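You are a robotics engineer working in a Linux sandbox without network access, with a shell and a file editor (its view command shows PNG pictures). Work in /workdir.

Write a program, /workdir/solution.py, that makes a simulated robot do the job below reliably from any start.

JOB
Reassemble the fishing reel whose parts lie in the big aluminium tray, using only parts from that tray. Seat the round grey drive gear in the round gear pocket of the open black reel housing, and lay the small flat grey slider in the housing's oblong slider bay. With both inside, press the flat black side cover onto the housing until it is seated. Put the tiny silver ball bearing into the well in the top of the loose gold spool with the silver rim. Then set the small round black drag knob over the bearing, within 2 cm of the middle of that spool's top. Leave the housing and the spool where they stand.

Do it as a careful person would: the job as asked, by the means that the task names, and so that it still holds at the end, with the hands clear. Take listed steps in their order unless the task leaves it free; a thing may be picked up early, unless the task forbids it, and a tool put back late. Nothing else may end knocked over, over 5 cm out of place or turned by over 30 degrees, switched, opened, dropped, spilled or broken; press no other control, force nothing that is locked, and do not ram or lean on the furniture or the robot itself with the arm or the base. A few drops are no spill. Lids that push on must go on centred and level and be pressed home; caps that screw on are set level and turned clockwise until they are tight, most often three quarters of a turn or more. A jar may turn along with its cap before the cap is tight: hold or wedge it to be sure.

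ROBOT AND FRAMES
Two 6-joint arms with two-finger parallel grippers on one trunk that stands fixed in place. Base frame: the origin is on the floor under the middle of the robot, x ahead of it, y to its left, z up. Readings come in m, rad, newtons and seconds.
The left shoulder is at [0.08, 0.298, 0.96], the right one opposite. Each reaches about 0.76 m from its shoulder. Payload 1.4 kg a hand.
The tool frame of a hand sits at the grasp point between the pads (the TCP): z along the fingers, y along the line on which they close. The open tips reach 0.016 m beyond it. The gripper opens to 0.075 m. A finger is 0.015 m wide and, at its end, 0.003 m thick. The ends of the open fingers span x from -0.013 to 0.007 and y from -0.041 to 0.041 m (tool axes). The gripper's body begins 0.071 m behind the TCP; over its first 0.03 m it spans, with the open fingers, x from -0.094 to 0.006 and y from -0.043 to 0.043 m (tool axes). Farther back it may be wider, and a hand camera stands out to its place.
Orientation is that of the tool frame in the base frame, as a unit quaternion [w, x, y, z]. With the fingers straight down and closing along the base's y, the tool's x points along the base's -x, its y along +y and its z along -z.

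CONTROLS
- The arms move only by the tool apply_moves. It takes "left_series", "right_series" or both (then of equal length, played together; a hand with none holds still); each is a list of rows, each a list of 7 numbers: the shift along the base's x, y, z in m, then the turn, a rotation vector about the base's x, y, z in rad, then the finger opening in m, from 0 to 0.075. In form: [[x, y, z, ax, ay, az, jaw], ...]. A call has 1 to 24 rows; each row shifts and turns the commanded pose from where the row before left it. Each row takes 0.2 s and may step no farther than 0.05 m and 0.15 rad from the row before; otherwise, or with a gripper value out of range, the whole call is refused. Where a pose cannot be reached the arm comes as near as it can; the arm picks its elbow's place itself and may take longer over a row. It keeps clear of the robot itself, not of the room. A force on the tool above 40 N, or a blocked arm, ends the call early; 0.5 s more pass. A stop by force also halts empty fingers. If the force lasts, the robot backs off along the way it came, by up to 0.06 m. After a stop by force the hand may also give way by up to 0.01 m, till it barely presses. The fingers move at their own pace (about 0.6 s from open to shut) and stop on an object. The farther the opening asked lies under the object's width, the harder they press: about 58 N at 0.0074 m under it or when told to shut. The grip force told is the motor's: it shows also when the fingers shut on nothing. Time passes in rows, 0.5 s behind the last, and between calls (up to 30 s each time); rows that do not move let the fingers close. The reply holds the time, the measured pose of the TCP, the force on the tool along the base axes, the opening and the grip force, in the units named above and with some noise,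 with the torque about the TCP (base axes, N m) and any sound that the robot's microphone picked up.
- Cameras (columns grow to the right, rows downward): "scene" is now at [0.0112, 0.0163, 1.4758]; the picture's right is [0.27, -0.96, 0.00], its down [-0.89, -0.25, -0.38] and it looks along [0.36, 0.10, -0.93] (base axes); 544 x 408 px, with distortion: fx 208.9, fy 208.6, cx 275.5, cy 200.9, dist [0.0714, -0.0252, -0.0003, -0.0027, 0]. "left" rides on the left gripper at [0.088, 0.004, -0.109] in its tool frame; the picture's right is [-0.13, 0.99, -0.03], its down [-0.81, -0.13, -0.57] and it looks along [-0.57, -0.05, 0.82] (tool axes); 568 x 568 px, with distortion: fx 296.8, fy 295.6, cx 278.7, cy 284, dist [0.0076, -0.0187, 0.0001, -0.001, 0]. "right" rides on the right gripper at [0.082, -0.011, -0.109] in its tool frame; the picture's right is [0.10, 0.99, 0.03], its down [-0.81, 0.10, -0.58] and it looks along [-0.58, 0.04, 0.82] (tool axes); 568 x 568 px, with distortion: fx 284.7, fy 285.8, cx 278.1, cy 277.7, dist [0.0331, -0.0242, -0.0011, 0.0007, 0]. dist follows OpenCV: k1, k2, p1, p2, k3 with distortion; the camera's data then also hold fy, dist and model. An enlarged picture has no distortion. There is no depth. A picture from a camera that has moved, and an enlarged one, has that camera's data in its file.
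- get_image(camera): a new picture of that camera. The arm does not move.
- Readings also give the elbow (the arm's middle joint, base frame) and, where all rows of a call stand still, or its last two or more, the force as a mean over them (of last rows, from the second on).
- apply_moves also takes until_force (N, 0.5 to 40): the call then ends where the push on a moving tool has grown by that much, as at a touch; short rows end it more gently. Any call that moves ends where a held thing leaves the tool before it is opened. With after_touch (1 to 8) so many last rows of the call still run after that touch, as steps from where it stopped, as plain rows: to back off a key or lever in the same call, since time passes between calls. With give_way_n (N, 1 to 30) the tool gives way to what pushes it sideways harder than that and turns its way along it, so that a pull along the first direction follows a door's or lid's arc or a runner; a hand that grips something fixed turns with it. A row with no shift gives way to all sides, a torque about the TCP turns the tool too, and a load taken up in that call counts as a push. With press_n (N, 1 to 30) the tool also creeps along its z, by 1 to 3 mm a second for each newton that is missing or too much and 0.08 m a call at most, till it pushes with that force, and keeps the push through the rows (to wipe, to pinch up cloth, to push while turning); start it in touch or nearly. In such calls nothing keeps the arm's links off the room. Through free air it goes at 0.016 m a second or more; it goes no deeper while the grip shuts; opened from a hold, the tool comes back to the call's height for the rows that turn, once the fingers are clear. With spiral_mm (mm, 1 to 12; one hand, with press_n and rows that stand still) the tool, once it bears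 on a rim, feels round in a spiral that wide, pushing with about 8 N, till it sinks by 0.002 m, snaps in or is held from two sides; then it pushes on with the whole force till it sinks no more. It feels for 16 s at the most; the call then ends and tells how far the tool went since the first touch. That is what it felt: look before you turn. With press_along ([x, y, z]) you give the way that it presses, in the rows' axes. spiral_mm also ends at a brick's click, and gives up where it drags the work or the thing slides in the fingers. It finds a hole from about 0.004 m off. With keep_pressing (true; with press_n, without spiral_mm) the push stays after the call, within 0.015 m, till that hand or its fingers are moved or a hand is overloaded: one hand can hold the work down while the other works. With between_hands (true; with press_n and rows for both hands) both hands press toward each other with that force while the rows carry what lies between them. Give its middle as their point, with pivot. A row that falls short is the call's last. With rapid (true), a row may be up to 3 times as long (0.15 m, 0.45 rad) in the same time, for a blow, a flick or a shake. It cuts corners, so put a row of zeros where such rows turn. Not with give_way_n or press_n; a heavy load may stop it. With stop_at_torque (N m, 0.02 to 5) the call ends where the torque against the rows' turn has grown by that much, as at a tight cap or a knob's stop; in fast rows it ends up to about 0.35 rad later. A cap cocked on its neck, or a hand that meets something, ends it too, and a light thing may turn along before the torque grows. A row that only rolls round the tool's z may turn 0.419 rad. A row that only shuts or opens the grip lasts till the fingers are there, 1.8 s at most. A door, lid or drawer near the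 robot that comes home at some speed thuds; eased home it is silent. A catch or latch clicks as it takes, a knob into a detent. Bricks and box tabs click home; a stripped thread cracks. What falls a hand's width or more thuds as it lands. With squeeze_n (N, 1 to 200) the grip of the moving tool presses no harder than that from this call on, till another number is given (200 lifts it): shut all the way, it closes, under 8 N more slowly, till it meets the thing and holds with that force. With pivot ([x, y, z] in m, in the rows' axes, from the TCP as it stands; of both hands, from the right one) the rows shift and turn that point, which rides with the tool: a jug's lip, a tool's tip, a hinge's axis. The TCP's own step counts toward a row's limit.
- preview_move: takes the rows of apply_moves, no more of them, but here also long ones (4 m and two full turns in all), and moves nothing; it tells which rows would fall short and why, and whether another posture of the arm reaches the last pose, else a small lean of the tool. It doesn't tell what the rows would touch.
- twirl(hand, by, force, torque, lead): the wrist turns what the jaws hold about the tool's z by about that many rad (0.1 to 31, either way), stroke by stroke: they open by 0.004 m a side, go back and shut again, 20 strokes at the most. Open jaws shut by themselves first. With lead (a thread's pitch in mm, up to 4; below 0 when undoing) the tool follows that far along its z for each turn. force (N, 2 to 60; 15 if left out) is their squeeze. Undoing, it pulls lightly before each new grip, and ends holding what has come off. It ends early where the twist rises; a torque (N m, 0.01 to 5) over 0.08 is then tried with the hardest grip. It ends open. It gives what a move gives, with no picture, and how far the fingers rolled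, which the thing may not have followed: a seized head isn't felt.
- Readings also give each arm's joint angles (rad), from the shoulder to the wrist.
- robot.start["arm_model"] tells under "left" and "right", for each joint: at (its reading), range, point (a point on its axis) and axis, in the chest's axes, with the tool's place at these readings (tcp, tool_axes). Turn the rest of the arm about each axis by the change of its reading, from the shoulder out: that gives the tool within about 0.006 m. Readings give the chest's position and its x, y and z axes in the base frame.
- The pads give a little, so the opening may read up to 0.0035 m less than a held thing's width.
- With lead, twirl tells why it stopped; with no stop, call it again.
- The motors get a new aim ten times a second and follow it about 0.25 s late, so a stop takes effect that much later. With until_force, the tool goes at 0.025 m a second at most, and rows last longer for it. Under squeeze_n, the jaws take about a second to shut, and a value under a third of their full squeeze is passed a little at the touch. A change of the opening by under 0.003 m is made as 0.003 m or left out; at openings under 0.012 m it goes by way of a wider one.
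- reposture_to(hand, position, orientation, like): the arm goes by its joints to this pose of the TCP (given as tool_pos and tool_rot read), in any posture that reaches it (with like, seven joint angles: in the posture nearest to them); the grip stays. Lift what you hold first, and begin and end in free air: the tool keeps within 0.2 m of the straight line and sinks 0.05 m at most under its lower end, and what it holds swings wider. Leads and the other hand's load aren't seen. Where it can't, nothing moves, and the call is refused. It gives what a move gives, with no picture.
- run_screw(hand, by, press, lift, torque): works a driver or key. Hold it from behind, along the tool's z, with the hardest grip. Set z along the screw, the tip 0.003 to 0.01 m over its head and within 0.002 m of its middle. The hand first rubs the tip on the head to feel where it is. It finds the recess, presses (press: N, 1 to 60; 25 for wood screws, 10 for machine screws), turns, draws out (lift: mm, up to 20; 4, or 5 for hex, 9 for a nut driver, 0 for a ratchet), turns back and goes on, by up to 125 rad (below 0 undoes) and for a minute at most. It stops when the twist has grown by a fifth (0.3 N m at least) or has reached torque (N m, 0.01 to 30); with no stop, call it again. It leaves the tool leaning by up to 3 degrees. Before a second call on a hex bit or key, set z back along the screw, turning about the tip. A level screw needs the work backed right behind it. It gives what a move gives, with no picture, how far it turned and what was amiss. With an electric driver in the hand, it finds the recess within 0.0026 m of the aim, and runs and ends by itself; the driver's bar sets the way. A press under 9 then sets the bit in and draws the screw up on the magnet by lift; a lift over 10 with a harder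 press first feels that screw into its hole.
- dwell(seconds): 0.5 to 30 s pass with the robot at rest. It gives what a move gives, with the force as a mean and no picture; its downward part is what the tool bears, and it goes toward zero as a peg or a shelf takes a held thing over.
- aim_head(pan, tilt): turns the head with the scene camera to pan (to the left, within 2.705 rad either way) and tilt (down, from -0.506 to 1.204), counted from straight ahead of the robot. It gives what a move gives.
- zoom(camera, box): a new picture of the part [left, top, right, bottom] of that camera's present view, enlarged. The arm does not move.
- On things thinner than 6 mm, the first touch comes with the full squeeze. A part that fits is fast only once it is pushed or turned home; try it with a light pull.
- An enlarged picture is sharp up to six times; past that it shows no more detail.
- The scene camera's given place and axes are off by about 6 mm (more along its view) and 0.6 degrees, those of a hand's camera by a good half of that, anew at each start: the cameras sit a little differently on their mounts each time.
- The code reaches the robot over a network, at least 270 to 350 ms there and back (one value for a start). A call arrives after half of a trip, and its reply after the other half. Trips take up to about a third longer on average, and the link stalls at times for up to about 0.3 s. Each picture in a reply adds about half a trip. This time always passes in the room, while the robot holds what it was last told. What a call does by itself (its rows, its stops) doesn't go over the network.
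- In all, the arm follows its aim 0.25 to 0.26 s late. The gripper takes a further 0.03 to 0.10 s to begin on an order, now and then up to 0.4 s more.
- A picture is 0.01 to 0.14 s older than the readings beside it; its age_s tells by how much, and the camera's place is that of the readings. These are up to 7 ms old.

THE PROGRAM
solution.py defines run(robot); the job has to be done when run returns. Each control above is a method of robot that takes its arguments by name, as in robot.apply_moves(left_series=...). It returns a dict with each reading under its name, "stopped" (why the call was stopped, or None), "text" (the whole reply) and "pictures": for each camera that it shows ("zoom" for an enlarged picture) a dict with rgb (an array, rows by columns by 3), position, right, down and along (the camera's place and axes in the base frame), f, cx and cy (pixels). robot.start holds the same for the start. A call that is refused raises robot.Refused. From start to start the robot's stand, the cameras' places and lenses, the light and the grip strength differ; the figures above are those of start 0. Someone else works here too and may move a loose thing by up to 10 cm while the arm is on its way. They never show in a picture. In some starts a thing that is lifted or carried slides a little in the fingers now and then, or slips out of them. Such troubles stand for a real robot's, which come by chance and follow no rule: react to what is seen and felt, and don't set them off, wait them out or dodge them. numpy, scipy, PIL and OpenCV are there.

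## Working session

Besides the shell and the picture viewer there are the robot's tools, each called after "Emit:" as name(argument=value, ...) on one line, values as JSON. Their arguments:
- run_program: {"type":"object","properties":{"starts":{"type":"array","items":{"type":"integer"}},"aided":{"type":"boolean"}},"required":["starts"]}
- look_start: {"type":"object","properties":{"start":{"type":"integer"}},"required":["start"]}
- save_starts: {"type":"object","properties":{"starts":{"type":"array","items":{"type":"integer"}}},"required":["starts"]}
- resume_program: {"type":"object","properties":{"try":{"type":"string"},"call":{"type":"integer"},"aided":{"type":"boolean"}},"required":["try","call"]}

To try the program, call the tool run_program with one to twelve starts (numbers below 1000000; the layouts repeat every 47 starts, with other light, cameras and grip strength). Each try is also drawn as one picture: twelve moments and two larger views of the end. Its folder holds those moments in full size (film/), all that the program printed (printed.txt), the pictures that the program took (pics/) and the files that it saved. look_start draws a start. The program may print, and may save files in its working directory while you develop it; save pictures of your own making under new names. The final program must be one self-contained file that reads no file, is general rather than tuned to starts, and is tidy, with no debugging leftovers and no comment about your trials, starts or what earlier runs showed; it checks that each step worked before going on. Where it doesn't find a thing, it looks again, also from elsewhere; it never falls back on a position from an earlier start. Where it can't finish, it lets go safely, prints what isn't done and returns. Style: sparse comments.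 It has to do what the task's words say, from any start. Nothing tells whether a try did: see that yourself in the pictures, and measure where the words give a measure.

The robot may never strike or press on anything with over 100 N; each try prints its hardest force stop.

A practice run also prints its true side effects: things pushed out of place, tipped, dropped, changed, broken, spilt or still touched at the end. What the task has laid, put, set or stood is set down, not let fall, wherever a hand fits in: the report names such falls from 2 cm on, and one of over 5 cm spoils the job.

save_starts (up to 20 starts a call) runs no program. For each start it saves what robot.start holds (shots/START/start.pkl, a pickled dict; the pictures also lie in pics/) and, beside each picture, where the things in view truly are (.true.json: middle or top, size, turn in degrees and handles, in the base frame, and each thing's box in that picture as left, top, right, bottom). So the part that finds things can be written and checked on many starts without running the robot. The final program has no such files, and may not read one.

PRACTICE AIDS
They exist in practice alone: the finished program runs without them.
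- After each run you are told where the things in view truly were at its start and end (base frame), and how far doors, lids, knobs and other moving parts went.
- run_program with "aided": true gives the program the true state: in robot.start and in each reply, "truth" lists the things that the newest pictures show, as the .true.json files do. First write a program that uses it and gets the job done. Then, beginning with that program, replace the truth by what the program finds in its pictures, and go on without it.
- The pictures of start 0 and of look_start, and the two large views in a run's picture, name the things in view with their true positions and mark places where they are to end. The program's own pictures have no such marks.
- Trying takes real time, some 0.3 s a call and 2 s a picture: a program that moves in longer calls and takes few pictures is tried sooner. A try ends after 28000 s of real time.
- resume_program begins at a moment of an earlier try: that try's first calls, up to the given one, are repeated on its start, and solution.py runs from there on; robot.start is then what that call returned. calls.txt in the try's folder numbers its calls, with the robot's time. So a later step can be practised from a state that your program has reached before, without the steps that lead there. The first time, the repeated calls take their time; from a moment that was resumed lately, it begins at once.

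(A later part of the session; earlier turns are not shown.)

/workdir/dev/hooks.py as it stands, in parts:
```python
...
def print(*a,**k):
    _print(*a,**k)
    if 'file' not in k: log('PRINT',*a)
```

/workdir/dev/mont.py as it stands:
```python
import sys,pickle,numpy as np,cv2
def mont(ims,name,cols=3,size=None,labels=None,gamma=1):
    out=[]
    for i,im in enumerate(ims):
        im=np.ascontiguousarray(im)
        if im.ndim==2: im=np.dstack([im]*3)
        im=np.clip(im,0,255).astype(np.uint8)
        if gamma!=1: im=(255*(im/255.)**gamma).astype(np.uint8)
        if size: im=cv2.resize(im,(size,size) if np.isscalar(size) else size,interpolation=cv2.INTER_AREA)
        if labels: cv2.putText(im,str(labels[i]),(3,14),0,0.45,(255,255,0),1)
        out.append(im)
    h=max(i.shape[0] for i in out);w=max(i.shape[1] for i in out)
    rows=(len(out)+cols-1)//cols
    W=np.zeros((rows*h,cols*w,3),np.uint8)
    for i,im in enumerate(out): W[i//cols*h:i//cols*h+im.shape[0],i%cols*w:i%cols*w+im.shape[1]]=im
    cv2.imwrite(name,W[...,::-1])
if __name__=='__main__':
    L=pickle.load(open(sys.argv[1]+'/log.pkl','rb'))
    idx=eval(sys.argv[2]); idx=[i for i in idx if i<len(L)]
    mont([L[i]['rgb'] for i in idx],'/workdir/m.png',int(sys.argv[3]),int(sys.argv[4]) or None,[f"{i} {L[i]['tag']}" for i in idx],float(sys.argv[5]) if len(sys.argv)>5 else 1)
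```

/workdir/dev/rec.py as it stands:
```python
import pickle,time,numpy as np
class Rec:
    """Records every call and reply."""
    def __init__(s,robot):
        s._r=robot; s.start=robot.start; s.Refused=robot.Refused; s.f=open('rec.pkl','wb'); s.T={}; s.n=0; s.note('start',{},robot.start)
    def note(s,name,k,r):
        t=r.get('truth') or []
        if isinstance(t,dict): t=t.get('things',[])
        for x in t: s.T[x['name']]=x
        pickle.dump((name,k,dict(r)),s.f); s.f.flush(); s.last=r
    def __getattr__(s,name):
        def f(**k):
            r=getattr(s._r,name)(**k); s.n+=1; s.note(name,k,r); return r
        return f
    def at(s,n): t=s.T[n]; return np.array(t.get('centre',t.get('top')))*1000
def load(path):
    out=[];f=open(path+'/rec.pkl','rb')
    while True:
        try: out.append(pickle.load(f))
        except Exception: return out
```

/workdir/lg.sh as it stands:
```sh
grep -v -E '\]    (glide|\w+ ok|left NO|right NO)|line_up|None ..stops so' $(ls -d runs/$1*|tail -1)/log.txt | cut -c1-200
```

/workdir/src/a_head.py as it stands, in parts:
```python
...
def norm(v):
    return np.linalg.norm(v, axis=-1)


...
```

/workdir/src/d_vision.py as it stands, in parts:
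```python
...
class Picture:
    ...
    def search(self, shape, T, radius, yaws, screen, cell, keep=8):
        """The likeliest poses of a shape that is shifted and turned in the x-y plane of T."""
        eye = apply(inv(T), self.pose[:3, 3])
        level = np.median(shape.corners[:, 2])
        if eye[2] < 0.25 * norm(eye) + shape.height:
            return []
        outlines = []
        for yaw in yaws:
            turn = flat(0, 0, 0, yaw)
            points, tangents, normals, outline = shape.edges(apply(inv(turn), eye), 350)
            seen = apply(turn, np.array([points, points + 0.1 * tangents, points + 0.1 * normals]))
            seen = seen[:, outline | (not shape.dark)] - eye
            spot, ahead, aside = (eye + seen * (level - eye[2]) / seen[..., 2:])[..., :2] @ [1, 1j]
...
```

Emit:
run_program(starts=[3,7,9,11,12,16,21,26], aided=true)

```text
start 3: the program ran to its end; ended at 983 s after 451 calls; force stops 0; side effects: none; picture: runs/027_start3/film.png
truly, at the start (base frame, m): main drive gear middle [0.54, -0.148, 0.766], turned -81.0 degrees; gear pocket top [0.527, 0.012, 0.76], turned -118.0 degrees; oscillation slider middle [0.538, -0.036, 0.762], turned 118.0 degrees; slider bay top [0.536, 0.027, 0.765], turned -118.0 degrees; open reel housing middle [0.504, 0.007, 0.766], turned -118.0 degrees; large ball bearing middle [0.351, -0.049, 0.76], turned -114.0 degrees; gold spool well top [0.37, 0.075, 0.781], turned -92.0 degrees; loose drag knob middle [0.425, -0.003, 0.763], turned -95.0 degrees; gold spool middle [0.37, 0.075, 0.774], turned -92.0 degrees; stubby screwdriver middle [0.371, -0.287, 0.767], turned 166.0 degrees; sandpaper strip middle [0.339, -0.196, 0.758], turned -121.0 degrees; sandpaper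 strip middle [0.342, -0.182, 0.758], turned -165.0 degrees; sandpaper strip middle [0.328, -0.199, 0.758], turned -66.0 degrees; sandpaper strip middle [0.331, -0.192, 0.758], turned -61.0 degrees; sandpaper strip middle [0.346, -0.171, 0.758], turned -103.0 degrees; sandpaper strip middle [0.357, -0.161, 0.758], turned -166.0 degrees
truly, at the end (base frame, m): main drive gear middle [0.528, -0.019, 0.769], turned 47.0 degrees; gear pocket top [0.527, -0.018, 0.76], turned -121.0 degrees; oscillation slider middle [0.54, -0.011, 0.769], turned 31.0 degrees; slider bay top [0.537, -0.003, 0.765], turned -121.0 degrees; open reel housing middle [0.504, -0.021, 0.766], turned -121.0 degrees; large ball bearing middle [0.353, -0.049, 0.76], turned -114.0 degrees; gold spool well top [0.372, 0.075, 0.781], turned -93.0 degrees; loose drag knob middle [0.42, 0.0, 0.763], turned -90.0 degrees; gold spool middle [0.372, 0.075, 0.774], turned -93.0 degrees; stubby screwdriver middle [0.371, -0.287, 0.767], turned 166.0 degrees; green handled pliers middle [0.379, -0.395, 0.76], turned 173.0 degrees; small blue pliers middle [0.401, -0.358, 0.759], turned 166.0 degrees; small blue pliers handle middle [0.389, -0.365, 0.759], turned to 0.0 degrees (shut 0.0, open 32.0); green handled pliers handle middle [0.368, -0.405, 0.76], turned to 0.0 degrees (shut 0.0, open 32.0); sandpaper strip middle [0.328, -0.2, 0.758], turned -66.0 degrees; sandpaper strip middle [0.339, -0.196, 0.758], turned -121.0 degrees
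truly, parts that move: small blue pliers handle turns from 0 (shut) to 32 (open) degrees: 0 at the start, 0 to 0 on the way, 0 at the end; green handled pliers handle turns from 0 (shut) to 32 (open) degrees: 0 at the start, 0 to 0 on the way, 0 at the end; blue banded reel crank turns from 0 (shut) to 360 (open) degrees: 0 at the start, 0 to 0 on the way, 0 at the end
Setback: the fingers do not get down to the slider.
Setback: the fingers do not get down to the slider.
Setback: the fingers do not get down to the slider.
Setback: the fingers do not get down to the slider.
Setback: the fingers do not get down to the slider.
Setback: the fingers do not get down to the slider.
Setback: the fingers do not get down to the slider.
Not done, these parts are not fitted: slider, cover, bearing, knob

start 7: the program ran to its end; ended at 430 s after 192 calls; force stops 0; side effects: none; picture: runs/027_start7/film.png
truly, at the start (base frame, m): main drive gear middle [0.512, -0.073, 0.763], turned 108.0 degrees; gear pocket top [0.482, 0.085, 0.757], turned -112.0 degrees; oscillation slider middle [0.497, 0.039, 0.759], turned -52.0 degrees; slider bay top [0.49, 0.101, 0.762], turned -112.0 degrees; open reel housing middle [0.459, 0.078, 0.763], turned -112.0 degrees; large ball bearing middle [0.313, 0.004, 0.757], turned 105.0 degrees; gold spool well top [0.319, 0.131, 0.778], turned -86.0 degrees; loose drag knob middle [0.382, 0.059, 0.76], turned -69.0 degrees; gold spool middle [0.319, 0.131, 0.771], turned -86.0 degrees; yellow lined reel crank middle [0.474, 0.228, 0.766], turned to 0.0 degrees (shut 0.0, open 360.0); fresh tissue middle [0.502, -0.494, 0.791], its own corners [[0.551, -0.439, 0.792], [0.431, -0.471, 0.794], [0.452, -0.547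, 0.78], [0.572, -0.515, 0.782]], 100% lying open; yellow lined reel middle [0.54, 0.262, 0.801], turned 74.0 degrees; medium flat screwdriver bit middle [0.478, 0.182, 0.758], turned 143.0 degrees; striped tissue pack middle [0.498, -0.463, 0.77]; folded used tissue middle [0.401, 0.131, 0.757], its own corners [[0.393, 0.163, 0.755], [0.39, 0.162, 0.755], [0.39, 0.162, 0.756], [0.393, 0.162, 0.756]], 29% lying open; large cross screwdriver bit middle [0.486, 0.157, 0.758], turned -172.0 degrees
truly, at the end (base frame, m): main drive gear middle [0.481, 0.083, 0.766], turned 138.0 degrees; gear pocket top [0.481, 0.083, 0.757], turned -113.0 degrees; oscillation slider middle [0.491, 0.1, 0.766], turned 68.0 degrees; slider bay top [0.489, 0.099, 0.762], turned -113.0 degrees; open reel housing middle [0.458, 0.077, 0.763], turned -113.0 degrees; large ball bearing middle [0.319, 0.132, 0.78], turned 121.0 degrees; gold spool well top [0.319, 0.131, 0.778], turned -86.0 degrees; loose drag knob middle [0.322, 0.13, 0.792], turned -65.0 degrees; gold spool middle [0.319, 0.131, 0.771], turned -86.0 degrees; green handled pliers middle [0.378, -0.335, 0.757], turned 179.0 degrees; green handled pliers handle middle [0.369, -0.346, 0.757], turned to 0.0 degrees (shut 0.0, open 32.0); stubby screwdriver middle [0.37, -0.219, 0.764], turned -152.0 degrees; small blue pliers handle middle [0.405, -0.31, 0.756], turned to 0.0 degrees (shut 0.0, open 32.0); small blue pliers middle [0.415, -0.301, 0.756], turned 172.0 degrees; bottle cap middle [0.584, -0.278, 0.959], turned -86.0 degrees; claw hammer middle [0.458, -0.376, 0.763], turned -154.0 degrees
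truly, parts that move: yellow lined reel crank turns from 0 (shut) to 360 (open) degrees: 0 at the start, 0 to 0 on the way, 0 at the end; green handled pliers handle turns from 0 (shut) to 32 (open) degrees: 0 at the start, 0 to 0 on the way, 0 at the end; small blue pliers handle turns from 0 (shut) to 32 (open) degrees: 0 at the start, 0 to 0 on the way, 0 at the end; blue banded reel crank turns from 0 (shut) to 360 (open) degrees: 0 at the start, 0 to 0 on the way, 0 at the end; multitool handle turns from 42 (shut) to 0 (open) degrees: 0 at the start, 0 to 0 on the way, 0 at the end
The reel is assembled.

start 9: the program ran to its end; ended at 254 s after 90 calls; force stops 0; side effects: none; picture: runs/027_start9/film.png
truly, at the start (base frame, m): main drive gear middle [0.532, -0.028, 0.779], turned 160.0 degrees; gear pocket top [0.5, 0.129, 0.773], turned -111.0 degrees; oscillation slider middle [0.515, 0.084, 0.775], turned -48.0 degrees; slider bay top [0.507, 0.146, 0.778], turned -111.0 degrees; open reel housing middle [0.477, 0.122, 0.779], turned -111.0 degrees; large ball bearing middle [0.338, 0.046, 0.772], turned 100.0 degrees; gold spool well top [0.336, 0.173, 0.794], turned -85.0 degrees; loose drag knob middle [0.4, 0.102, 0.775], turned -32.0 degrees; gold spool middle [0.336, 0.173, 0.787], turned -85.0 degrees; sandpaper strip middle [0.318, -0.082, 0.771], turned -49.0 degrees; sandpaper strip middle [0.323, -0.074, 0.771], turned -56.0 degrees; sandpaper strip middle [0.327, -0.062, 0.771], turned -97.0 degrees; sandpaper strip middle [0.33, -0.097, 0.771], turned -54.0 degrees; sandpaper strip middle [0.342, -0.057, 0.771], turned -49.0 degrees; sandpaper strip middle [0.328, -0.104, 0.771], turned -59.0 degrees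; sandpaper strip middle [0.34, -0.085, 0.771], turned -158.0 degrees
truly, at the end (base frame, m): main drive gear middle [0.334, 0.07, 0.782], turned -162.0 degrees; gear pocket top [0.5, 0.129, 0.773], turned -111.0 degrees; oscillation slider middle [0.515, 0.084, 0.775], turned -48.0 degrees; slider bay top [0.507, 0.146, 0.778], turned -111.0 degrees; open reel housing middle [0.477, 0.122, 0.779], turned -111.0 degrees; large ball bearing middle [0.338, 0.046, 0.772], turned 100.0 degrees; gold spool well top [0.336, 0.173, 0.794], turned -85.0 degrees; loose drag knob middle [0.4, 0.102, 0.775], turned -32.0 degrees; gold spool middle [0.336, 0.173, 0.787], turned -85.0 degrees; green handled pliers middle [0.395, -0.31, 0.773], turned -165.0 degrees; green handled pliers handle middle [0.389, -0.323, 0.773], turned to 0.0 degrees (shut 0.0, open 32.0); small blue pliers handle middle [0.428, -0.267, 0.772], turned to 0.0 degrees (shut 0.0, open 32.0); small blue pliers middle [0.438, -0.258, 0.772], turned 173.0 degrees; stubby screwdriver middle [0.39, -0.185, 0.78], turned -155.0 degrees; yellow lined reel crank middle [0.489, 0.272, 0.782], turned to 0.0 degrees (shut 0.0, open 360.0); claw hammer middle [0.483, -0.331, 0.779], turned -153.0 degrees
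truly, parts that move: green handled pliers handle turns from 0 (shut) to 32 (open) degrees: 0 at the start, 0 to 0 on the way, 0 at the end; small blue pliers handle turns from 0 (shut) to 32 (open) degrees: 0 at the start, 0 to 0 on the way, 0 at the end; yellow lined reel crank turns from 0 (shut) to 360 (open) degrees: 0 at the start, 0 to 0 on the way, 0 at the end; blue banded reel crank turns from 0 (shut) to 360 (open) degrees: 0 at the start, 0 to 0 on the way, 0 at the end
Setback: the left camera does not see its fingers.
Setback: the left camera does not see its fingers.
Setback: the left camera does not see its fingers.
Setback: the left camera does not see its fingers.
Setback: the left camera does not see its fingers.
Setback: the left camera does not see its fingers.
Setback: the left camera does not see its fingers.
Not done, these parts are not fitted: gear, slider, cover, bearing, knob

start 11: the program ran to its end; ended at 199 s after 58 calls; force stops 0; side effects: none; picture: runs/027_start11/film.png
truly, at the start (base frame, m): main drive gear middle [0.581, -0.104, 0.776], turned -84.0 degrees; gear pocket top [0.562, 0.056, 0.77], turned -116.0 degrees; oscillation slider middle [0.58, 0.004, 0.771], turned -91.0 degrees; slider bay top [0.571, 0.071, 0.775], turned -116.0 degrees; open reel housing middle [0.539, 0.051, 0.776], turned -116.0 degrees; large ball bearing middle [0.397, -0.015, 0.769], turned 87.0 degrees; gold spool well top [0.402, 0.113, 0.79], turned -90.0 degrees; loose drag knob middle [0.46, 0.037, 0.772], turned -30.0 degrees; gold spool middle [0.402, 0.113, 0.783], turned -90.0 degrees; green handled pliers handle middle [0.406, -0.362, 0.77], turned to 0.0 degrees (shut 0.0, open 32.0); green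 handled pliers middle [0.417, -0.352, 0.77], turned 171.0 degrees; reel side cover middle [0.409, 0.037, 0.772], turned -90.0 degrees; small blue pliers handle middle [0.458, -0.333, 0.769], turned to 0.0 degrees (shut 0.0, open 32.0); small blue pliers middle [0.469, -0.325, 0.769], turned 168.0 degrees; folded used tissue middle [0.484, 0.107, 0.77], its own corners [[0.478, 0.14, 0.768], [0.475, 0.139, 0.768], [0.475, 0.139, 0.768], [0.478, 0.139, 0.769]], 29% lying open; stubby screwdriver middle [0.449, -0.255, 0.777], turned -175.0 degrees
truly, at the end (base frame, m): main drive gear middle [0.581, -0.104, 0.776], turned -84.0 degrees; gear pocket top [0.562, 0.056, 0.77], turned -116.0 degrees; oscillation slider middle [0.58, 0.004, 0.771], turned -91.0 degrees; slider bay top [0.571, 0.071, 0.775], turned -116.0 degrees; open reel housing middle [0.539, 0.051, 0.776], turned -116.0 degrees; large ball bearing middle [0.397, -0.015, 0.769], turned 87.0 degrees; gold spool well top [0.402, 0.113, 0.79], turned -90.0 degrees; loose drag knob middle [0.46, 0.037, 0.772], turned -30.0 degrees; gold spool middle [0.402, 0.113, 0.783], turned -90.0 degrees; green handled pliers middle [0.417, -0.352, 0.77], turned 171.0 degrees; green handled pliers handle middle [0.406, -0.362, 0.77], turned to 0.0 degrees (shut 0.0, open 32.0); stubby screwdriver middle [0.449, -0.255, 0.777], turned -175.0 degrees; small blue pliers handle middle [0.458, -0.333, 0.769], turned to 0.0 degrees (shut 0.0, open 32.0); small blue pliers middle [0.469, -0.325, 0.769], turned 168.0 degrees; sandpaper strip middle [0.372, -0.163, 0.768], turned -64.0 degrees; sandpaper strip middle [0.374, -0.156, 0.768], turned -58.0 degrees
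truly, parts that move: green handled pliers handle turns from 0 (shut) to 32 (open) degrees: 0 at the start, 0 to 0 on the way, 0 at the end; small blue pliers handle turns from 0 (shut) to 32 (open) degrees: 0 at the start, 0 to 0 on the way, 0 at the end
Setback: the right camera does not see its fingers.
Setback: the right camera does not see its fingers.
Setback: the right camera does not see its fingers.
Setback: the right camera does not see its fingers.
Setback: the right camera does not see its fingers.
Setback: the right camera does not see its fingers.
Setback: the right camera does not see its fingers.
Not done, these parts are not fitted: gear, slider, cover, bearing, knob

start 12: the program ran to its end; ended at 802 s after 361 calls; force stops 0; side effects: bearing on the floor; gold spool was pushed out of place; gold spool was dropped, not set down; picture: runs/027_start12/film.png
truly, at the start (base frame, m): main drive gear middle [0.474, -0.143, 0.769], turned 159.0 degrees; gear pocket top [0.472, 0.018, 0.763], turned -122.0 degrees; oscillation slider middle [0.48, -0.031, 0.764], turned 115.0 degrees; slider bay top [0.483, 0.033, 0.768], turned -122.0 degrees; open reel housing middle [0.449, 0.016, 0.769], turned -122.0 degrees; large ball bearing middle [0.302, -0.031, 0.762], turned -98.0 degrees; gold spool well top [0.321, 0.093, 0.783], turned -96.0 degrees; loose drag knob middle [0.37, 0.011, 0.765], turned 11.0 degrees; gold spool middle [0.321, 0.093, 0.776], turned -96.0 degrees; green handled pliers handle middle [0.283, -0.385, 0.763], turned to 0.0 degrees (shut 0.0, open 32.0); green handled pliers middle [0.294, -0.376, 0.763], turned 169.0 degrees; fresh tissue middle [0.387, -0.554, 0.797], its own corners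 [[0.446, -0.509, 0.798], [0.322, -0.519, 0.8], [0.328, -0.598, 0.786], [0.452, -0.588, 0.788]], 100% lying open; claw hammer middle [0.366, -0.43, 0.769], turned -164.0 degrees; striped tissue pack middle [0.389, -0.523, 0.776]; small blue pliers handle middle [0.325, -0.356, 0.762], turned to 0.0 degrees (shut 0.0, open 32.0); folded used tissue middle [0.401, 0.078, 0.763], its own corners [[0.399, 0.111, 0.761], [0.396, 0.111, 0.761], [0.396, 0.111, 0.761], [0.399, 0.111, 0.762]], 29% lying open
truly, at the end (base frame, m): main drive gear middle [0.468, 0.02, 0.771], turned -158.0 degrees; gear pocket top [0.468, 0.02, 0.763], turned -123.0 degrees; slider bay top [0.479, 0.035, 0.768], turned -123.0 degrees; open reel housing middle [0.445, 0.018, 0.769], turned -123.0 degrees; loose drag knob middle [0.37, 0.011, 0.765], turned 11.0 degrees; bottle cap middle [0.507, -0.357, 0.965], turned -96.0 degrees; green handled pliers middle [0.294, -0.376, 0.763], turned 169.0 degrees; stubby screwdriver middle [0.309, -0.265, 0.77], turned -155.0 degrees; small blue pliers middle [0.337, -0.349, 0.762], turned 161.0 degrees; small blue pliers handle middle [0.325, -0.356, 0.762], turned to 0.0 degrees (shut 0.0, open 32.0); green handled pliers handle middle [0.283, -0.385, 0.763], turned to 0.0 degrees (shut 0.0, open 32.0); green degreaser bottle middle [0.507, -0.357, 0.863], turned -96.0 degrees; claw hammer middle [0.366, -0.43, 0.769], turned -164.0 degrees; old toothbrush middle [0.39, -0.362, 0.77], turned -168.0 degrees; ring spanner middle [0.401, -0.358, 0.76], turned 158.0 degrees; red stirring stick middle [0.409, -0.333, 0.761], turned 160.0 degrees
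truly, parts that move: green handled pliers handle turns from 0 (shut) to 32 (open) degrees: 0 at the start, 0 to 0 on the way, 0 at the end; small blue pliers handle turns from 0 (shut) to 32 (open) degrees: 0 at the start, 0 to 0 on the way, 0 at the end; blue banded reel crank turns from 0 (shut) to 360 (open) degrees: 0 at the start, 0 to 0 on the way, 0 at the end
Setback: the fingers did not close on the gear.
Setback: the spool was not found.
Setback: the spool was not found.
Setback: the right camera does not see its fingers.
Setback: the right camera does not see its fingers.
Setback: the right camera does not see its fingers.
Setback: the right camera does not see its fingers.
Setback: the right camera does not see its fingers.
Not done, these parts are not fitted: bearing, knob

start 16: the program ran to its end; ended at 198 s after 58 calls; force stops 0; side effects: none; picture: runs/027_start16/film.png
truly, at the start (base frame, m): main drive gear middle [0.582, -0.082, 0.768], turned -90.0 degrees; gear pocket top [0.562, 0.078, 0.762], turned -116.0 degrees; oscillation slider middle [0.58, 0.02, 0.764], turned -91.0 degrees; slider bay top [0.571, 0.093, 0.767], turned -116.0 degrees; open reel housing middle [0.539, 0.073, 0.769], turned -116.0 degrees; large ball bearing middle [0.389, 0.006, 0.762], turned 93.0 degrees; gold spool well top [0.403, 0.135, 0.783], turned -90.0 degrees; loose drag knob middle [0.461, 0.059, 0.765], turned 104.0 degrees; gold spool middle [0.403, 0.135, 0.776], turned -90.0 degrees; folded used tissue middle [0.485, 0.129, 0.762], its own corners [[0.479, 0.162, 0.76], [0.476, 0.161, 0.761], [0.476, 0.161, 0.761], [0.479, 0.161, 0.762]], 29% lying open; reel side cover middle [0.409, 0.059, 0.764], turned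 -90.0 degrees; yellow lined reel crank middle [0.564, 0.221, 0.771], turned to 0.0 degrees (shut 0.0, open 360.0); green handled pliers handle middle [0.421, -0.345, 0.763], turned to 0.0 degrees (shut 0.0, open 32.0); green handled pliers middle [0.431, -0.334, 0.763], turned 176.0 degrees; medium flat screwdriver bit middle [0.565, 0.175, 0.763], turned 139.0 degrees; large cross screwdriver bit middle [0.572, 0.15, 0.763], turned -175.0 degrees
truly, at the end (base frame, m): main drive gear middle [0.582, -0.082, 0.768], turned -90.0 degrees; gear pocket top [0.562, 0.078, 0.762], turned -116.0 degrees; oscillation slider middle [0.58, 0.02, 0.764], turned -91.0 degrees; slider bay top [0.571, 0.093, 0.767], turned -116.0 degrees; open reel housing middle [0.539, 0.073, 0.769], turned -116.0 degrees; large ball bearing middle [0.389, 0.006, 0.762], turned 93.0 degrees; gold spool well top [0.403, 0.135, 0.783], turned -90.0 degrees; loose drag knob middle [0.461, 0.059, 0.765], turned 104.0 degrees; gold spool middle [0.403, 0.135, 0.776], turned -90.0 degrees; green handled pliers handle middle [0.421, -0.345, 0.763], turned to 0.0 degrees (shut 0.0, open 32.0); green handled pliers middle [0.431, -0.334, 0.763], turned 176.0 degrees; stubby screwdriver middle [0.427, -0.234, 0.769], turned 172.0 degrees; small blue pliers handle middle [0.459, -0.311, 0.762], turned to 0.0 degrees (shut 0.0, open 32.0); small blue pliers middle [0.47, -0.303, 0.762], turned 168.0 degrees; sandpaper strip middle [0.372, -0.141, 0.76], turned -64.0 degrees; sandpaper strip middle [0.383, -0.137, 0.76], turned -119.0 degrees
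truly, parts that move: yellow lined reel crank turns from 0 (shut) to 360 (open) degrees: 0 at the start, 0 to 0 on the way, 0 at the end; green handled pliers handle turns from 0 (shut) to 32 (open) degrees: 0 at the start, 0 to 0 on the way, 0 at the end; small blue pliers handle turns from 0 (shut) to 32 (open) degrees: 0 at the start, 0 to 0 on the way, 0 at the end
Setback: the right camera does not see its fingers.
Setback: the right camera does not see its fingers.
Setback: the right camera does not see its fingers.
Setback: the right camera does not see its fingers.
Setback: the right camera does not see its fingers.
Setback: the right camera does not see its fingers.
Setback: the right camera does not see its fingers.
Not done, these parts are not fitted: gear, slider, cover, bearing, knob

start 21: the program ran to its end; ended at 330 s after 121 calls; force stops 0; side effects: none; picture: runs/027_start21/film.png
truly, at the start (base frame, m): main drive gear middle [0.583, -0.021, 0.763], turned 114.0 degrees; gear pocket top [0.548, 0.136, 0.757], turned -110.0 degrees; oscillation slider middle [0.574, 0.067, 0.758], turned 110.0 degrees; slider bay top [0.556, 0.152, 0.762], turned -110.0 degrees; open reel housing middle [0.526, 0.129, 0.763], turned -110.0 degrees; large ball bearing middle [0.382, 0.054, 0.756], turned -94.0 degrees; gold spool well top [0.384, 0.177, 0.777], turned -84.0 degrees; loose drag knob middle [0.449, 0.107, 0.759], turned 174.0 degrees; gold spool middle [0.384, 0.177, 0.77], turned -84.0 degrees; green handled pliers handle middle [0.448, -0.298, 0.757], turned to 0.0 degrees (shut 0.0, open 32.0); fresh tissue middle [0.585, -0.442, 0.791], its own corners [[0.633, -0.385, 0.792], [0.514, -0.421, 0.794],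 [0.537, -0.497, 0.78], [0.656, -0.461, 0.782]], 100% lying open; green handled pliers middle [0.457, -0.287, 0.757], turned -179.0 degrees; striped tissue pack middle [0.581, -0.411, 0.77]; reel side cover middle [0.398, 0.103, 0.759], turned -84.0 degrees; small blue pliers handle middle [0.483, -0.261, 0.756], turned to 0.0 degrees (shut 0.0, open 32.0); claw hammer middle [0.538, -0.325, 0.763], turned -152.0 degrees
truly, at the end (base frame, m): main drive gear middle [0.587, -0.02, 0.763], turned 115.0 degrees; gear pocket top [0.55, 0.136, 0.757], turned -109.0 degrees; oscillation slider middle [0.577, 0.068, 0.758], turned 111.0 degrees; slider bay top [0.557, 0.153, 0.762], turned -109.0 degrees; open reel housing middle [0.528, 0.129, 0.763], turned -109.0 degrees; large ball bearing middle [0.385, 0.052, 0.756], turned -93.0 degrees; gold spool well top [0.385, 0.175, 0.777], turned -83.0 degrees; loose drag knob middle [0.452, 0.106, 0.759], turned 175.0 degrees; gold spool middle [0.385, 0.175, 0.77], turned -83.0 degrees; green handled pliers handle middle [0.448, -0.298, 0.757], turned to 0.0 degrees (shut 0.0, open 32.0); green handled pliers middle [0.457, -0.287, 0.757], turned -179.0 degrees; stubby screwdriver middle [0.456, -0.191, 0.764], turned -156.0 degrees; small blue pliers handle middle [0.483, -0.261, 0.756], turned to 0.0 degrees (shut 0.0, open 32.0); small blue pliers middle [0.493, -0.252, 0.756], turned 174.0 degrees; folded used tissue middle [0.467, 0.179, 0.757], its own corners [[0.457, 0.21, 0.755], [0.455, 0.21, 0.755], [0.455, 0.209, 0.755], [0.458, 0.21, 0.756]], 28% lying open; yellow lined reel crank middle [0.536, 0.279, 0.765], turned to 0.0 degrees (shut 0.0, open 360.0)
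truly, parts that move: green handled pliers handle turns from 0 (shut) to 32 (open) degrees: 0 at the start, 0 to 0 on the way, 0 at the end; small blue pliers handle turns from 0 (shut) to 32 (open) degrees: 0 at the start, 0 to 0 on the way, 0 at the end; yellow lined reel crank turns from 0 (shut) to 360 (open) degrees: 0 at the start, 0 to 0 on the way, 0 at the end; blue banded reel crank turns from 0 (shut) to 360 (open) degrees: 0 at the start, 0 to 0 on the way, 0 at the end
Setback: the right camera does not see its fingers.
Setback: the right camera does not see its fingers.
Setback: the right camera does not see its fingers.
Setback: the right camera does not see its fingers.
Setback: the fingers do not get down to the gear.
Setback: the fingers do not get down to the gear.
Setback: the right camera does not see its fingers.
Not done, these parts are not fitted: gear, slider, cover, bearing, knob

start 26: the program ran to its end; ended at 191 s after 58 calls; force stops 0; side effects: none; picture: runs/027_start26/film.png
truly, at the start (base frame, m): main drive gear middle [0.563, -0.161, 0.766], turned -16.0 degrees; gear pocket top [0.556, -0.001, 0.76], turned -120.0 degrees; oscillation slider middle [0.571, -0.051, 0.762], turned 112.0 degrees; slider bay top [0.566, 0.014, 0.765], turned -120.0 degrees; open reel housing middle [0.533, -0.004, 0.766], turned -120.0 degrees; large ball bearing middle [0.385, -0.057, 0.76], turned -86.0 degrees; gold spool well top [0.402, 0.069, 0.781], turned -94.0 degrees; loose drag knob middle [0.453, -0.012, 0.763], turned -13.0 degrees; gold spool middle [0.402, 0.069, 0.774], turned -94.0 degrees; green handled pliers handle middle [0.381, -0.411, 0.76], turned to 0.0 degrees (shut 0.0, open 32.0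); fresh tissue middle [0.491, -0.576, 0.794], its own corners [[0.548, -0.529, 0.795], [0.424, -0.543, 0.797], [0.433, -0.621, 0.783], [0.557, -0.607, 0.785]], 100% lying open; green handled pliers middle [0.392, -0.401, 0.76], turned 171.0 degrees; striped tissue pack middle [0.492, -0.545, 0.773]; folded used tissue middle [0.483, 0.057, 0.76], its own corners [[0.479, 0.09, 0.758], [0.476, 0.09, 0.758], [0.476, 0.089, 0.759], [0.479, 0.089, 0.759]], 29% lying open; claw hammer middle [0.465, -0.453, 0.766], turned -162.0 degrees; small blue pliers handle middle [0.421, -0.38, 0.759], turned to 0.0 degrees (shut 0.0, open 32.0)
truly, at the end (base frame, m): main drive gear middle [0.563, -0.161, 0.766], turned -16.0 degrees; gear pocket top [0.556, -0.001, 0.76], turned -120.0 degrees; oscillation slider middle [0.571, -0.051, 0.762], turned 112.0 degrees; slider bay top [0.566, 0.014, 0.765], turned -120.0 degrees; open reel housing middle [0.533, -0.004, 0.766], turned -120.0 degrees; large ball bearing middle [0.385, -0.057, 0.76], turned -86.0 degrees; gold spool well top [0.402, 0.069, 0.781], turned -94.0 degrees; loose drag knob middle [0.453, -0.012, 0.763], turned -13.0 degrees; gold spool middle [0.402, 0.069, 0.774], turned -94.0 degrees; stubby screwdriver middle [0.397, -0.305, 0.767], turned -172.0 degrees; green handled pliers middle [0.392, -0.401, 0.76], turned 171.0 degrees; green handled pliers handle middle [0.381, -0.411, 0.76], turned to 0.0 degrees (shut 0.0, open 32.0); small blue pliers middle [0.433, -0.373, 0.759], turned 163.0 degrees; small blue pliers handle middle [0.421, -0.38, 0.759], turned to 0.0 degrees (shut 0.0, open 32.0); sandpaper strip middle [0.349, -0.204, 0.758], turned -68.0 degrees; sandpaper strip middle [0.36, -0.201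, 0.758], turned -123.0 degrees
truly, parts that move: green handled pliers handle turns from 0 (shut) to 32 (open) degrees: 0 at the start, 0 to 0 on the way, 0 at the end; small blue pliers handle turns from 0 (shut) to 32 (open) degrees: 0 at the start, 0 to 0 on the way, 0 at the end
Setback: the right camera does not see its fingers.
Setback: the right camera does not see its fingers.
Setback: the right camera does not see its fingers.
Setback: the right camera does not see its fingers.
Setback: the right camera does not see its fingers.
Setback: the right camera does not see its fingers.
Setback: the right camera does not see its fingers.
Not done, these parts are not fitted: gear, slider, cover, bearing, knob
```

```bash
cd /workdir && for s in 9 11 16 21 26; do grep -m1 -E '(left|right) NO' runs/027_start$s/log.txt | cut -c1-90; done; sh lg.sh 027_start12 | awk '/place bearing/{f=1} f' | head -14 | cut -c1-150; sh lg.sh 027_start12 | head -14 | cut -c1-100;  sh lg.sh 027_start9 | head -24 | cut -c1-130
```

```text
[14]    right NO sc 0.28 sh 0.31 d [-0.2  0.   0.3  0.1 -0.2 -0.1]
[11]    right NO sc -0.23 sh 0.53 d [-0.1 -0.2  0.8  0.1  0.1  0.2]
[11]    right NO sc 0.14 sh 0.61 d [-1.8 -1.   2.7  0.4 -0.8 -0.2]
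[11]    right NO sc 0.26 sh 0.50 d [ 2.4 -1.4 -6.3 -0.6 -0.1  0.7]
[11]    right NO sc -0.03 sh 0.53 d [ 2.3 -0.7  0.3  0.6  0.4 -0.3]
[228] place bearing t=978
[231] S bearing at [ 3.3 -1.9 43.1] mid [ 3.3 -1.9 45.1] yaw 21.9 tilt 0.4 | true mid [ 3.  -3.  45.1] yaw 14 tilt 1 base [321.   93.  759.9] -96.0
[234] S bearing at [-0.5  0.4 36.4] mid [-0.5  0.4 38.4] yaw 21.9 tilt 0.3 | true mid [ 0.   0.  38.1] yaw 15 tilt 1 base [321.   93.  759.9] -96.0
[236] S bearing at [-2.   1.7 29.1] mid [-2.   1.7 31.1] yaw 21.7 tilt 0.1 | true mid [-2.   1.  31.1] yaw 14 tilt 1 base [321.   93.  759.9] -96.0
[236] release bearing left spool t=1008
[239]    spool MOVED sc 0.49 sh 0.81 d [  9.  -15.5  -0.1  -0.1   0.7   0.7]
[239] S bearing at [ 1.8  3.4 24.1] mid [ 2.   3.2 26.1] yaw 22.0 tilt 6.9 | true mid [-1.   1.  25.1] yaw 15 tilt 0 base [320.   93.  785.9] -97.0
[239] advance t=1028
[243]    spool NO sc 0.00 sh 1.00 d [ 0.8  2.4  0.1 -0.1  0.1  0.2]
[243]    spool NO sc 0.06 sh 0.97 d [17.5  6.6  0.1 -0.5  0.1 -0.2]
[243] R True housing gear at [-0.  -0.   2.7] mid [ 0.   0.1 11.1] yaw 160.4 tilt 0.7 | true mid [ 0.   0.  10.6] yaw -35 tilt 0 base [468.   20.  760
[243] R True housing slider at [-17.7   0.4   7.9] mid [-17.4  -0.2  12. ] yaw 163.3 tilt 2.0 | true mid [-16.6  -0.1  11.6] yaw 166 tilt 0 base [468.
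[243] R True housing cover at [-0.   0.1 14.8] mid [-10.8   3.   20.4] yaw 0.1 tilt 0.1 | true mid [-11.1   2.4  19.6] yaw 1 tilt 0 base [468.   20.  
[243] R False None bearing unknown
[0] advance t=0
[8] plan gear t=45
[8]   plan 4.0 right housing [0. 0.] [ 24.  -10.6  36.5]
[8] pick gear t=60
[8] bring right t=60
[14] S spot in tool [31.2  1.8 57.3] tips 58.4 gap 16.4
[16] S spot in tool [13.9  0.  33.1] tips 29.2 gap 16.4
[19] S spot in tool [ 7.3 -0.7 24.3] tips 18.5 gap 16.4
[21] S spot in tool [ 1.8  1.5 13.4] tips 6.3 gap 16.4
[22] PRINT Setback: the fingers did not close on the gear.
[22] let_go t=114
[26] advance t=125
[27] R False floor gear at [139.   88.8  -0. ] mid [139.   88.8   8.4] yaw 119.1 tilt 0.3 | true mid
[27] plan gear t=133
[0] advance t=1
[8] plan gear t=42
[8]   plan 5.0 right floor [326.2  70.4] [24.  15.5 54.3]
[8] pick gear t=58
[8] bring right t=58
[14] S spot in tool [28.3 -3.9 56.2] tips 56.2 gap 15.6
[16] S spot in tool [ 8.7  1.5 31.9] tips 26.0 gap 15.6
[18] S spot in tool [ 7.6  0.5 25.3] tips 19.5 gap 15.6
[20] S spot in tool [ 1.9 -0.  13.8] tips 6.7 gap 15.6
[22] S spot in tool [ 2.6  0.  13.3] tips 6.5 gap 6.6
[24] S spot in tool [ 2.7  0.  13.2] tips 6.4 gap 6.6
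[24] place gear t=125
[27] S gear at [ 123.4 -130.7   21.7] mid [ 123.4 -130.7   30.1] yaw 151.0 tilt 0.5 | true mid [ 120.2 -131.7   31.6] yaw -50 tilt
[29] S gear at [ 118.2 -134.1    4.6] mid [ 118.3 -134.1   13. ] yaw 150.7 tilt 0.6 | true mid [ 115.9 -134.4   14.6] yaw -51 tilt
[32] release gear right floor t=177
[35] S gear at [ 114.4 -134.     1. ] mid [ 116.4 -134.8    9.1] yaw 146.1 tilt 14.6 | true mid [ 114.6 -133.8   11.6] yaw -51 til
[35] advance t=191
[40]    cover NO sc 0.84 sh 0.90 d [-2.2  1.3  1.6  0.1  0.1 -0.1]
[40]    cover MOVED sc 0.85 sh 0.91 d [-2.3  1.4  1.6  0.3  0.1 -0.1]
[40] R False floor gear at [ 112.6 -133.4   -0.4] mid [ 114.5 -134.1    7.7] yaw 146.1 tilt 14.6 | true mid [ 114.6 -133.8   11.6]
[40] plan gear t=209
[40]   plan 0.2 left housing [0. 0.] [  0.  -40.7 -21.8]
[40] pick gear t=216
[40] bring left t=216
```

```bash
cd /workdir && cat > dev/ov.py <<'E'
"""python3 dev/ov.py RUN 12:30,12:r31 cols size"""
import sys,glob,cv2; sys.path.insert(0,'/workdir/dev')
from mont import mont
from rec import load
ims=[];R={}; ns=sys.argv[2].split(','); s=None
for n in ns:
    if ':' in n: s,n=n.split(':')
    d=sorted(glob.glob('/workdir/runs/'+sys.argv[1]+(f'_start{s}' if s else '*')))[-1]
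    if n[0]=='r':
        if d not in R: R[d]=load(d)
        ims.append(255*(list(R[d][int(n[1:])][2]['pictures'].values())[0]['rgb']/255.)**0.55)
    else: ims.append(cv2.imread(f'{d}/ov/{int(n):04d}.jpg')[...,::-1])
mont(ims,'/workdir/m.png',int(sys.argv[3]) if len(sys.argv)>3 else 3,int(sys.argv[4]) if len(sys.argv)>4 else None,ns)
E
grep -E '^\[4[1-9]\]' runs/027_start9/log.txt | head -3; grep -E '^\[2[23]\]' runs/027_start12/log.txt; python3 dev/ov.py 027 11:11,16:11,26:11,9:35,12:236,12:239 3 500
```

```text
[43]    left NO sc 0.26 sh 0.59 d [-1.8  1.2  4.4  1.1 -0.7  0.3]
[43] PRINT Setback: the left camera does not see its fingers.
[43] let_go t=224
[22] PRINT Setback: the fingers did not close on the gear.
[22] let_go t=114
[23]    glide [-0.3 -0.1 31.6] err [-0.4  0.   0.5] F [ 0.7  0.2 -3. ] gap 1.0
```

View /workdir/m.png

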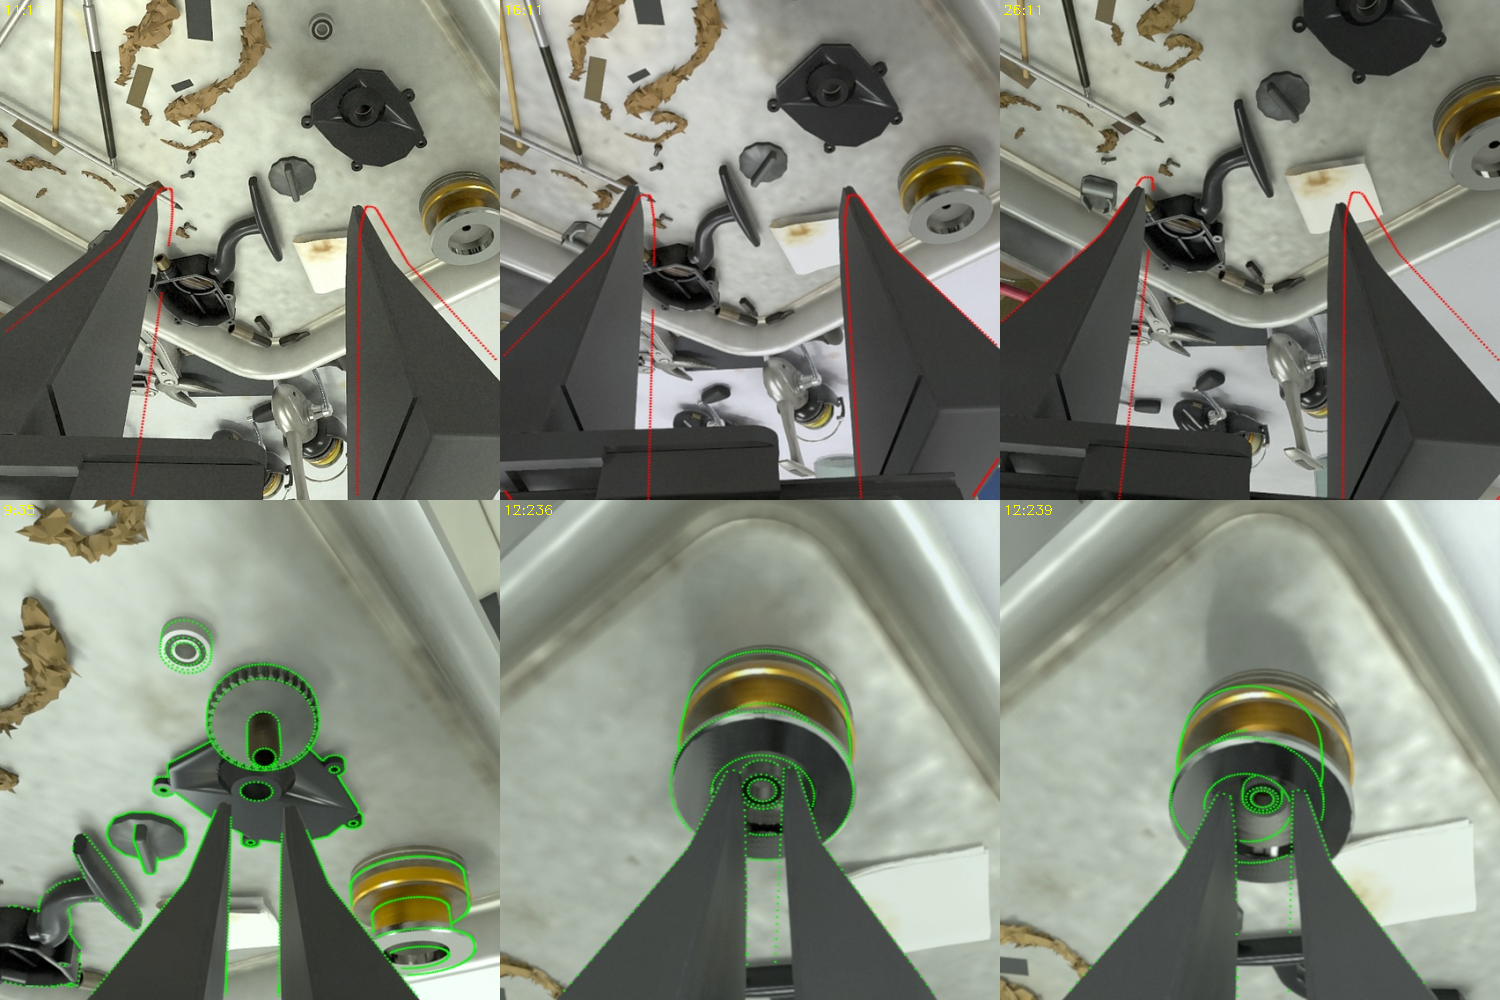

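```bash
cd /workdir && python3 - <<'E'
from dev.ed import *
sub('d','if eye[2] < 0.25 * norm(eye) + shape.height:','if abs(eye[2] - level) < 0.25 * norm(eye):')
import sys; sys.path.insert(0,'dev')
from rec import load
R=load('runs/027_start12'); print(R[22][2]['right_finger_gap'],R[22][2]['right_grasp_force'],R[22][2]['clock']-R[21][2]['clock'])
E
sh lg.sh 027_start3 | grep -E ' plan |MOVED|PRINT|R .*slider' | cut -c1-110 | head -24; grep -m1 -B32 PRINT runs/027_start3/log.txt | grep -E 'glide|S spot' | cut -c1-100; echo; grep -m1 -B60 'do not get' runs/027_start21/log.txt | grep -E 'glide|S spot|plan' | cut -c1-100; grep -m1 '  plan' runs/027_start21/log.txt
```

```text
[8] plan gear t=54
[8]   plan 3.8 right housing [0. 0.] [24.   1.5 32.9]
[41] plan gear t=206
[41]   plan 2.6 left housing [0. 0.] [ 20.  -32.7 -32.8]
[58]    gear MOVED sc 0.65 sh 0.42 d [-2.1  3.4 -0.   0.8  9.9 -0.9]
[65]    housing MOVED sc 0.85 sh 0.89 d [-0.2 -5.9  0.2 -0.2  0.  -0.1]
[96] plan slider t=399
[96]   plan 6.9 right floor [389.7  32.3] [20.  26.9 30. ]
[124] R False floor slider at [  33.6 -119.4   -0.2] mid [  34.1 -119.4    4. ] yaw -120.5 tilt 1.2 | true mid
[124] plan slider t=484
[124]   plan 2.7 left housing [-18.5   1.5] [ 16.   29.9 -29.6]
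[151]    housing MOVED sc 0.83 sh 0.84 d [ 12.2   5.5   0.9  -0.2   0.1 -10.1]
[151]    slider MOVED sc 0.65 sh 0.54 d [  0.5 -13.8   0.6  15.7  -8.9   4.7]
[155]    knob MOVED sc 0.67 sh 0.98 d [-2.3 -4.4 -0.  -0.1 -0.2  1.6]
[155] R False housing slider at [-19.9  13.2   9.9] mid [-18.9  13.9  13.9] yaw -175.8 tilt 17.5 | true mid [-
[155] plan slider t=609
[155]   plan 10.0 left housing [-18.5   1.5] [ 28.  -35.7 -39.9]
[167]    slider MOVED sc 0.75 sh 0.66 d [-1.2 -2.5 -3.7 14.6  4.1 -4.1]
[199]    slider MOVED sc 0.57 sh 0.78 d [ -6.4  -6.   -0.    2.9  -9.4 -29.9]
[199] R False housing slider at [-12.6   9.4   7.1] mid [-12.2   9.1  11.2] yaw 155.6 tilt 6.1 | true mid [-12
[199] plan slider t=1083
[199]   plan 39.9 left housing [-18.5   1.5] [ 32.  -69.7 -45.3]
[238] PRINT Setback: the fingers do not get down to the slider.
[243] R False housing slider at [-11.9   8.7   7.9] mid [-12.    8.1  12. ] yaw 149.8 tilt 2.6 | true mid [-11
[219]    glide [-1.3  0.7  1.3] err [ 0.9 -0.6  0.3] F [ 6.3 -1.9 -1.7] gap 24.8
[220]    glide [-0.7  0.7 -0.3] err [ 1.3 -0.2  2.2] F [-2.7  1.9  0.4] gap 24.8
[221]    glide [-1.5  0.2 -2.2] err [ 2.  -1.4  2.9] F [ 2.5 -1.1  0.9] gap 24.8
[222]    glide [-1.8  1.4 -2.9] err [-0.9  0.8  1.1] F [-5.1  1.2 -0.3] gap 24.8
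[223]    glide [ 0.8 -0.7 -1.1] err [ 2.2 -1.6  2.8] F [ 3.1 -1.4  0. ] gap 24.8
[224]    glide [-1.   3.5 -2.7] err [-1.2  0.9  0.4] F [-3.7  1.  -0.4] gap 24.8
[225] S spot in tool [ 5.1  1.3 22. ] tips 10.1 gap 24.8
[226]    glide [ 0.2 -2.8  0.1] err [ 0.9 -0.3  2.4] F [-5.2  2.4  0.5] gap 24.8
[227]    glide [-0.9  0.4 -2.4] err [ 0.8 -0.4  2.7] F [0.2 0.3 0.3] gap 24.8
[228]    glide [-0.8  0.5 -2.7] err [ 1.4 -0.4  2.6] F [ 2.8 -0.8  1.3] gap 24.8
[229]    glide [-1.4  0.4 -2.6] err [ 1.5 -0.8  2.7] F [ 0.5 -0.2  1.7] gap 24.8
[230]    glide [-1.5  0.8 -2.7] err [ 1.6 -0.8  2.9] F [ 2.6 -0.9  0.6] gap 24.8
[231]    glide [-1.6  0.8 -2.9] err [ 1.7 -0.7  1.9] F [ 2.9 -2.   0.9] gap 24.8
[232] S spot in tool [ 7.9 -1.8 22.3] tips 11.7 gap 24.8
[233]    glide [-1.9 -0.1 -1.5] err [ 0.3  0.6 -0.4] F [-0.9  0.5  0.8] gap 24.8
[234] S spot in tool [ 6.2 -0.6 21.2] tips 10.0 gap 24.8
[235]    glide [-0.8 -0.3 -7.8] err [ 2.1 -0.5  6.6] F [-2.2  1.   3.2] gap 24.8
[236]    glide [-2.1  0.6 -6.6] err [ 2.5 -0.8  6.4] F [1.1 0.1 4.1] gap 24.8
[237]    glide [-2.3  1.3 -6.5] err [ 2.7 -1.2  5.8] F [ 1.8 -0.1  5.4] gap 24.8
[238] S spot in tool [ 7.3 -2.7 18.9] tips 8.5 gap 24.8

[43]    glide [202.2 -60.2 -56.5] err [ -3.6  -1.8 -13.6] F [ 1.1  1.6 -0.7] gap 16.3
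[44] S spot in tool [ 8.5  4.3 39.7] tips 32.7 gap 16.3
[45]    glide [ 2.   8.9 -2.3] err [3.3 0.6 5.7] F [-5.2 -3.3  0.1] gap 16.3
[46] S spot in tool [20.3  1.5 37.5] tips 36.1 gap 16.3
[47]    glide [ -4.1  -0.4 -17.4] err [3.  1.5 7. ] F [ 1.  -0.2  0.5] gap 16.3
[48]    glide [-3.  -1.7 -7.2] err [1.  0.8 3.1] F [-6.1 -3.   1.9] gap 16.3
[49]    glide [-0.9 -1.  -3.2] err [ 1.4  0.6 -1.4] F [2.  1.2 0.9] gap 16.0
[50]    glide [-1.5 -0.4  1.4] err [2.7 1.6 8.5] F [-4.1 -2.1  0.2] gap 16.3
[51]    glide [-1.5 -4.  -8.6] err [0.8 0.4 0.7] F [0.5 0.  0.2] gap 16.3
[52] S spot in tool [10.1  0.3 24.8] tips 20.1 gap 16.3
[53]    glide [ -1.8   0.8 -14.5] err [-0.3  2.2  6.4] F [3. 1. 4.] gap 16.0
[54]    glide [ 1.  -3.4 -6.4] err [-0.2  1.2  4.5] F [-4.3 -1.8  2.5] gap 16.0
[55]    glide [ 0.4 -1.5 -4.6] err [-0.2  0.9  4.9] F [4.3 2.8 2.8] gap 16.0
[56] S spot in tool [ 4.6 -1.1 16.4] tips 10.0 gap 16.0
[57]    glide [ 0.4 -1.9  8.8] err [ 0.3  0.1 -4.1] F [-4.2 -1.1  0.7] gap 16.3
[58]    glide [-1.   1.2  4. ] err [-1.1  1.4 -4.9] F [ 5.3  0.9 -0.8] gap 16.3
[59]    glide [ 0.9 -1.1  4.9] err [1.9 0.3 2.9] F [-2.2 -0.7 -0.6] gap 16.3
[60]    glide [-1.4 -1.2 -2.9] err [ 0.2  0.4 -0.3] F [3.9 2.3 0.5] gap 16.3
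[61] S spot in tool [ 7.6 -0.1 23.7] tips 17.9 gap 16.3
[62]    glide [ -0.5   1.8 -12.4] err [-0.5 -0.3  4.3] F [5.4 3.1 2.6] gap 16.0
[63]    glide [ 0.1  1.1 -4.3] err [ 0.1 -0.1  5.2] F [ 0.3 -0.3  0.1] gap 16.3
[64]    glide [ 0.6 -1.3 -5.2] err [ 0.  -0.7  4.1] F [-3.8 -2.2  1.8] gap 16.0
[65] S spot in tool [ 4.2  0.1 16.5] tips 9.9 gap 16.0
[66]    glide [ 0.2 -0.8  8.8] err [ 0.4  0.3 -1.2] F [-2.1 -0.7  0.4] gap 16.3
[67] S spot in tool [ 7.4 -0.2 22.7] tips 16.9 gap 16.3
[68]    glide [  0.4  -0.5 -11.4] err [-0.1  0.5  6.3] F [-4.7 -1.6  2.1] gap 16.0
[69]    glide [-0.5  0.6 -6.4] err [-0.7 -0.1  4.5] F [-8.4 -4.7  3. ] gap 16.3
[70]    glide [ 0.5  0.4 -4.5] err [0.3 0.1 5.8] F [-4.9 -2.3  0.5] gap 16.3
[71] S spot in tool [ 5.1  0.2 17.5] tips 11.2 gap 16.3
[8]   plan 7.0 right floor [362.4 134.4] [28.  27.4 55.1]Traceback (most recent call last):
  File "<stdin>", line 5, in <module>
KeyError: 'clock'
```

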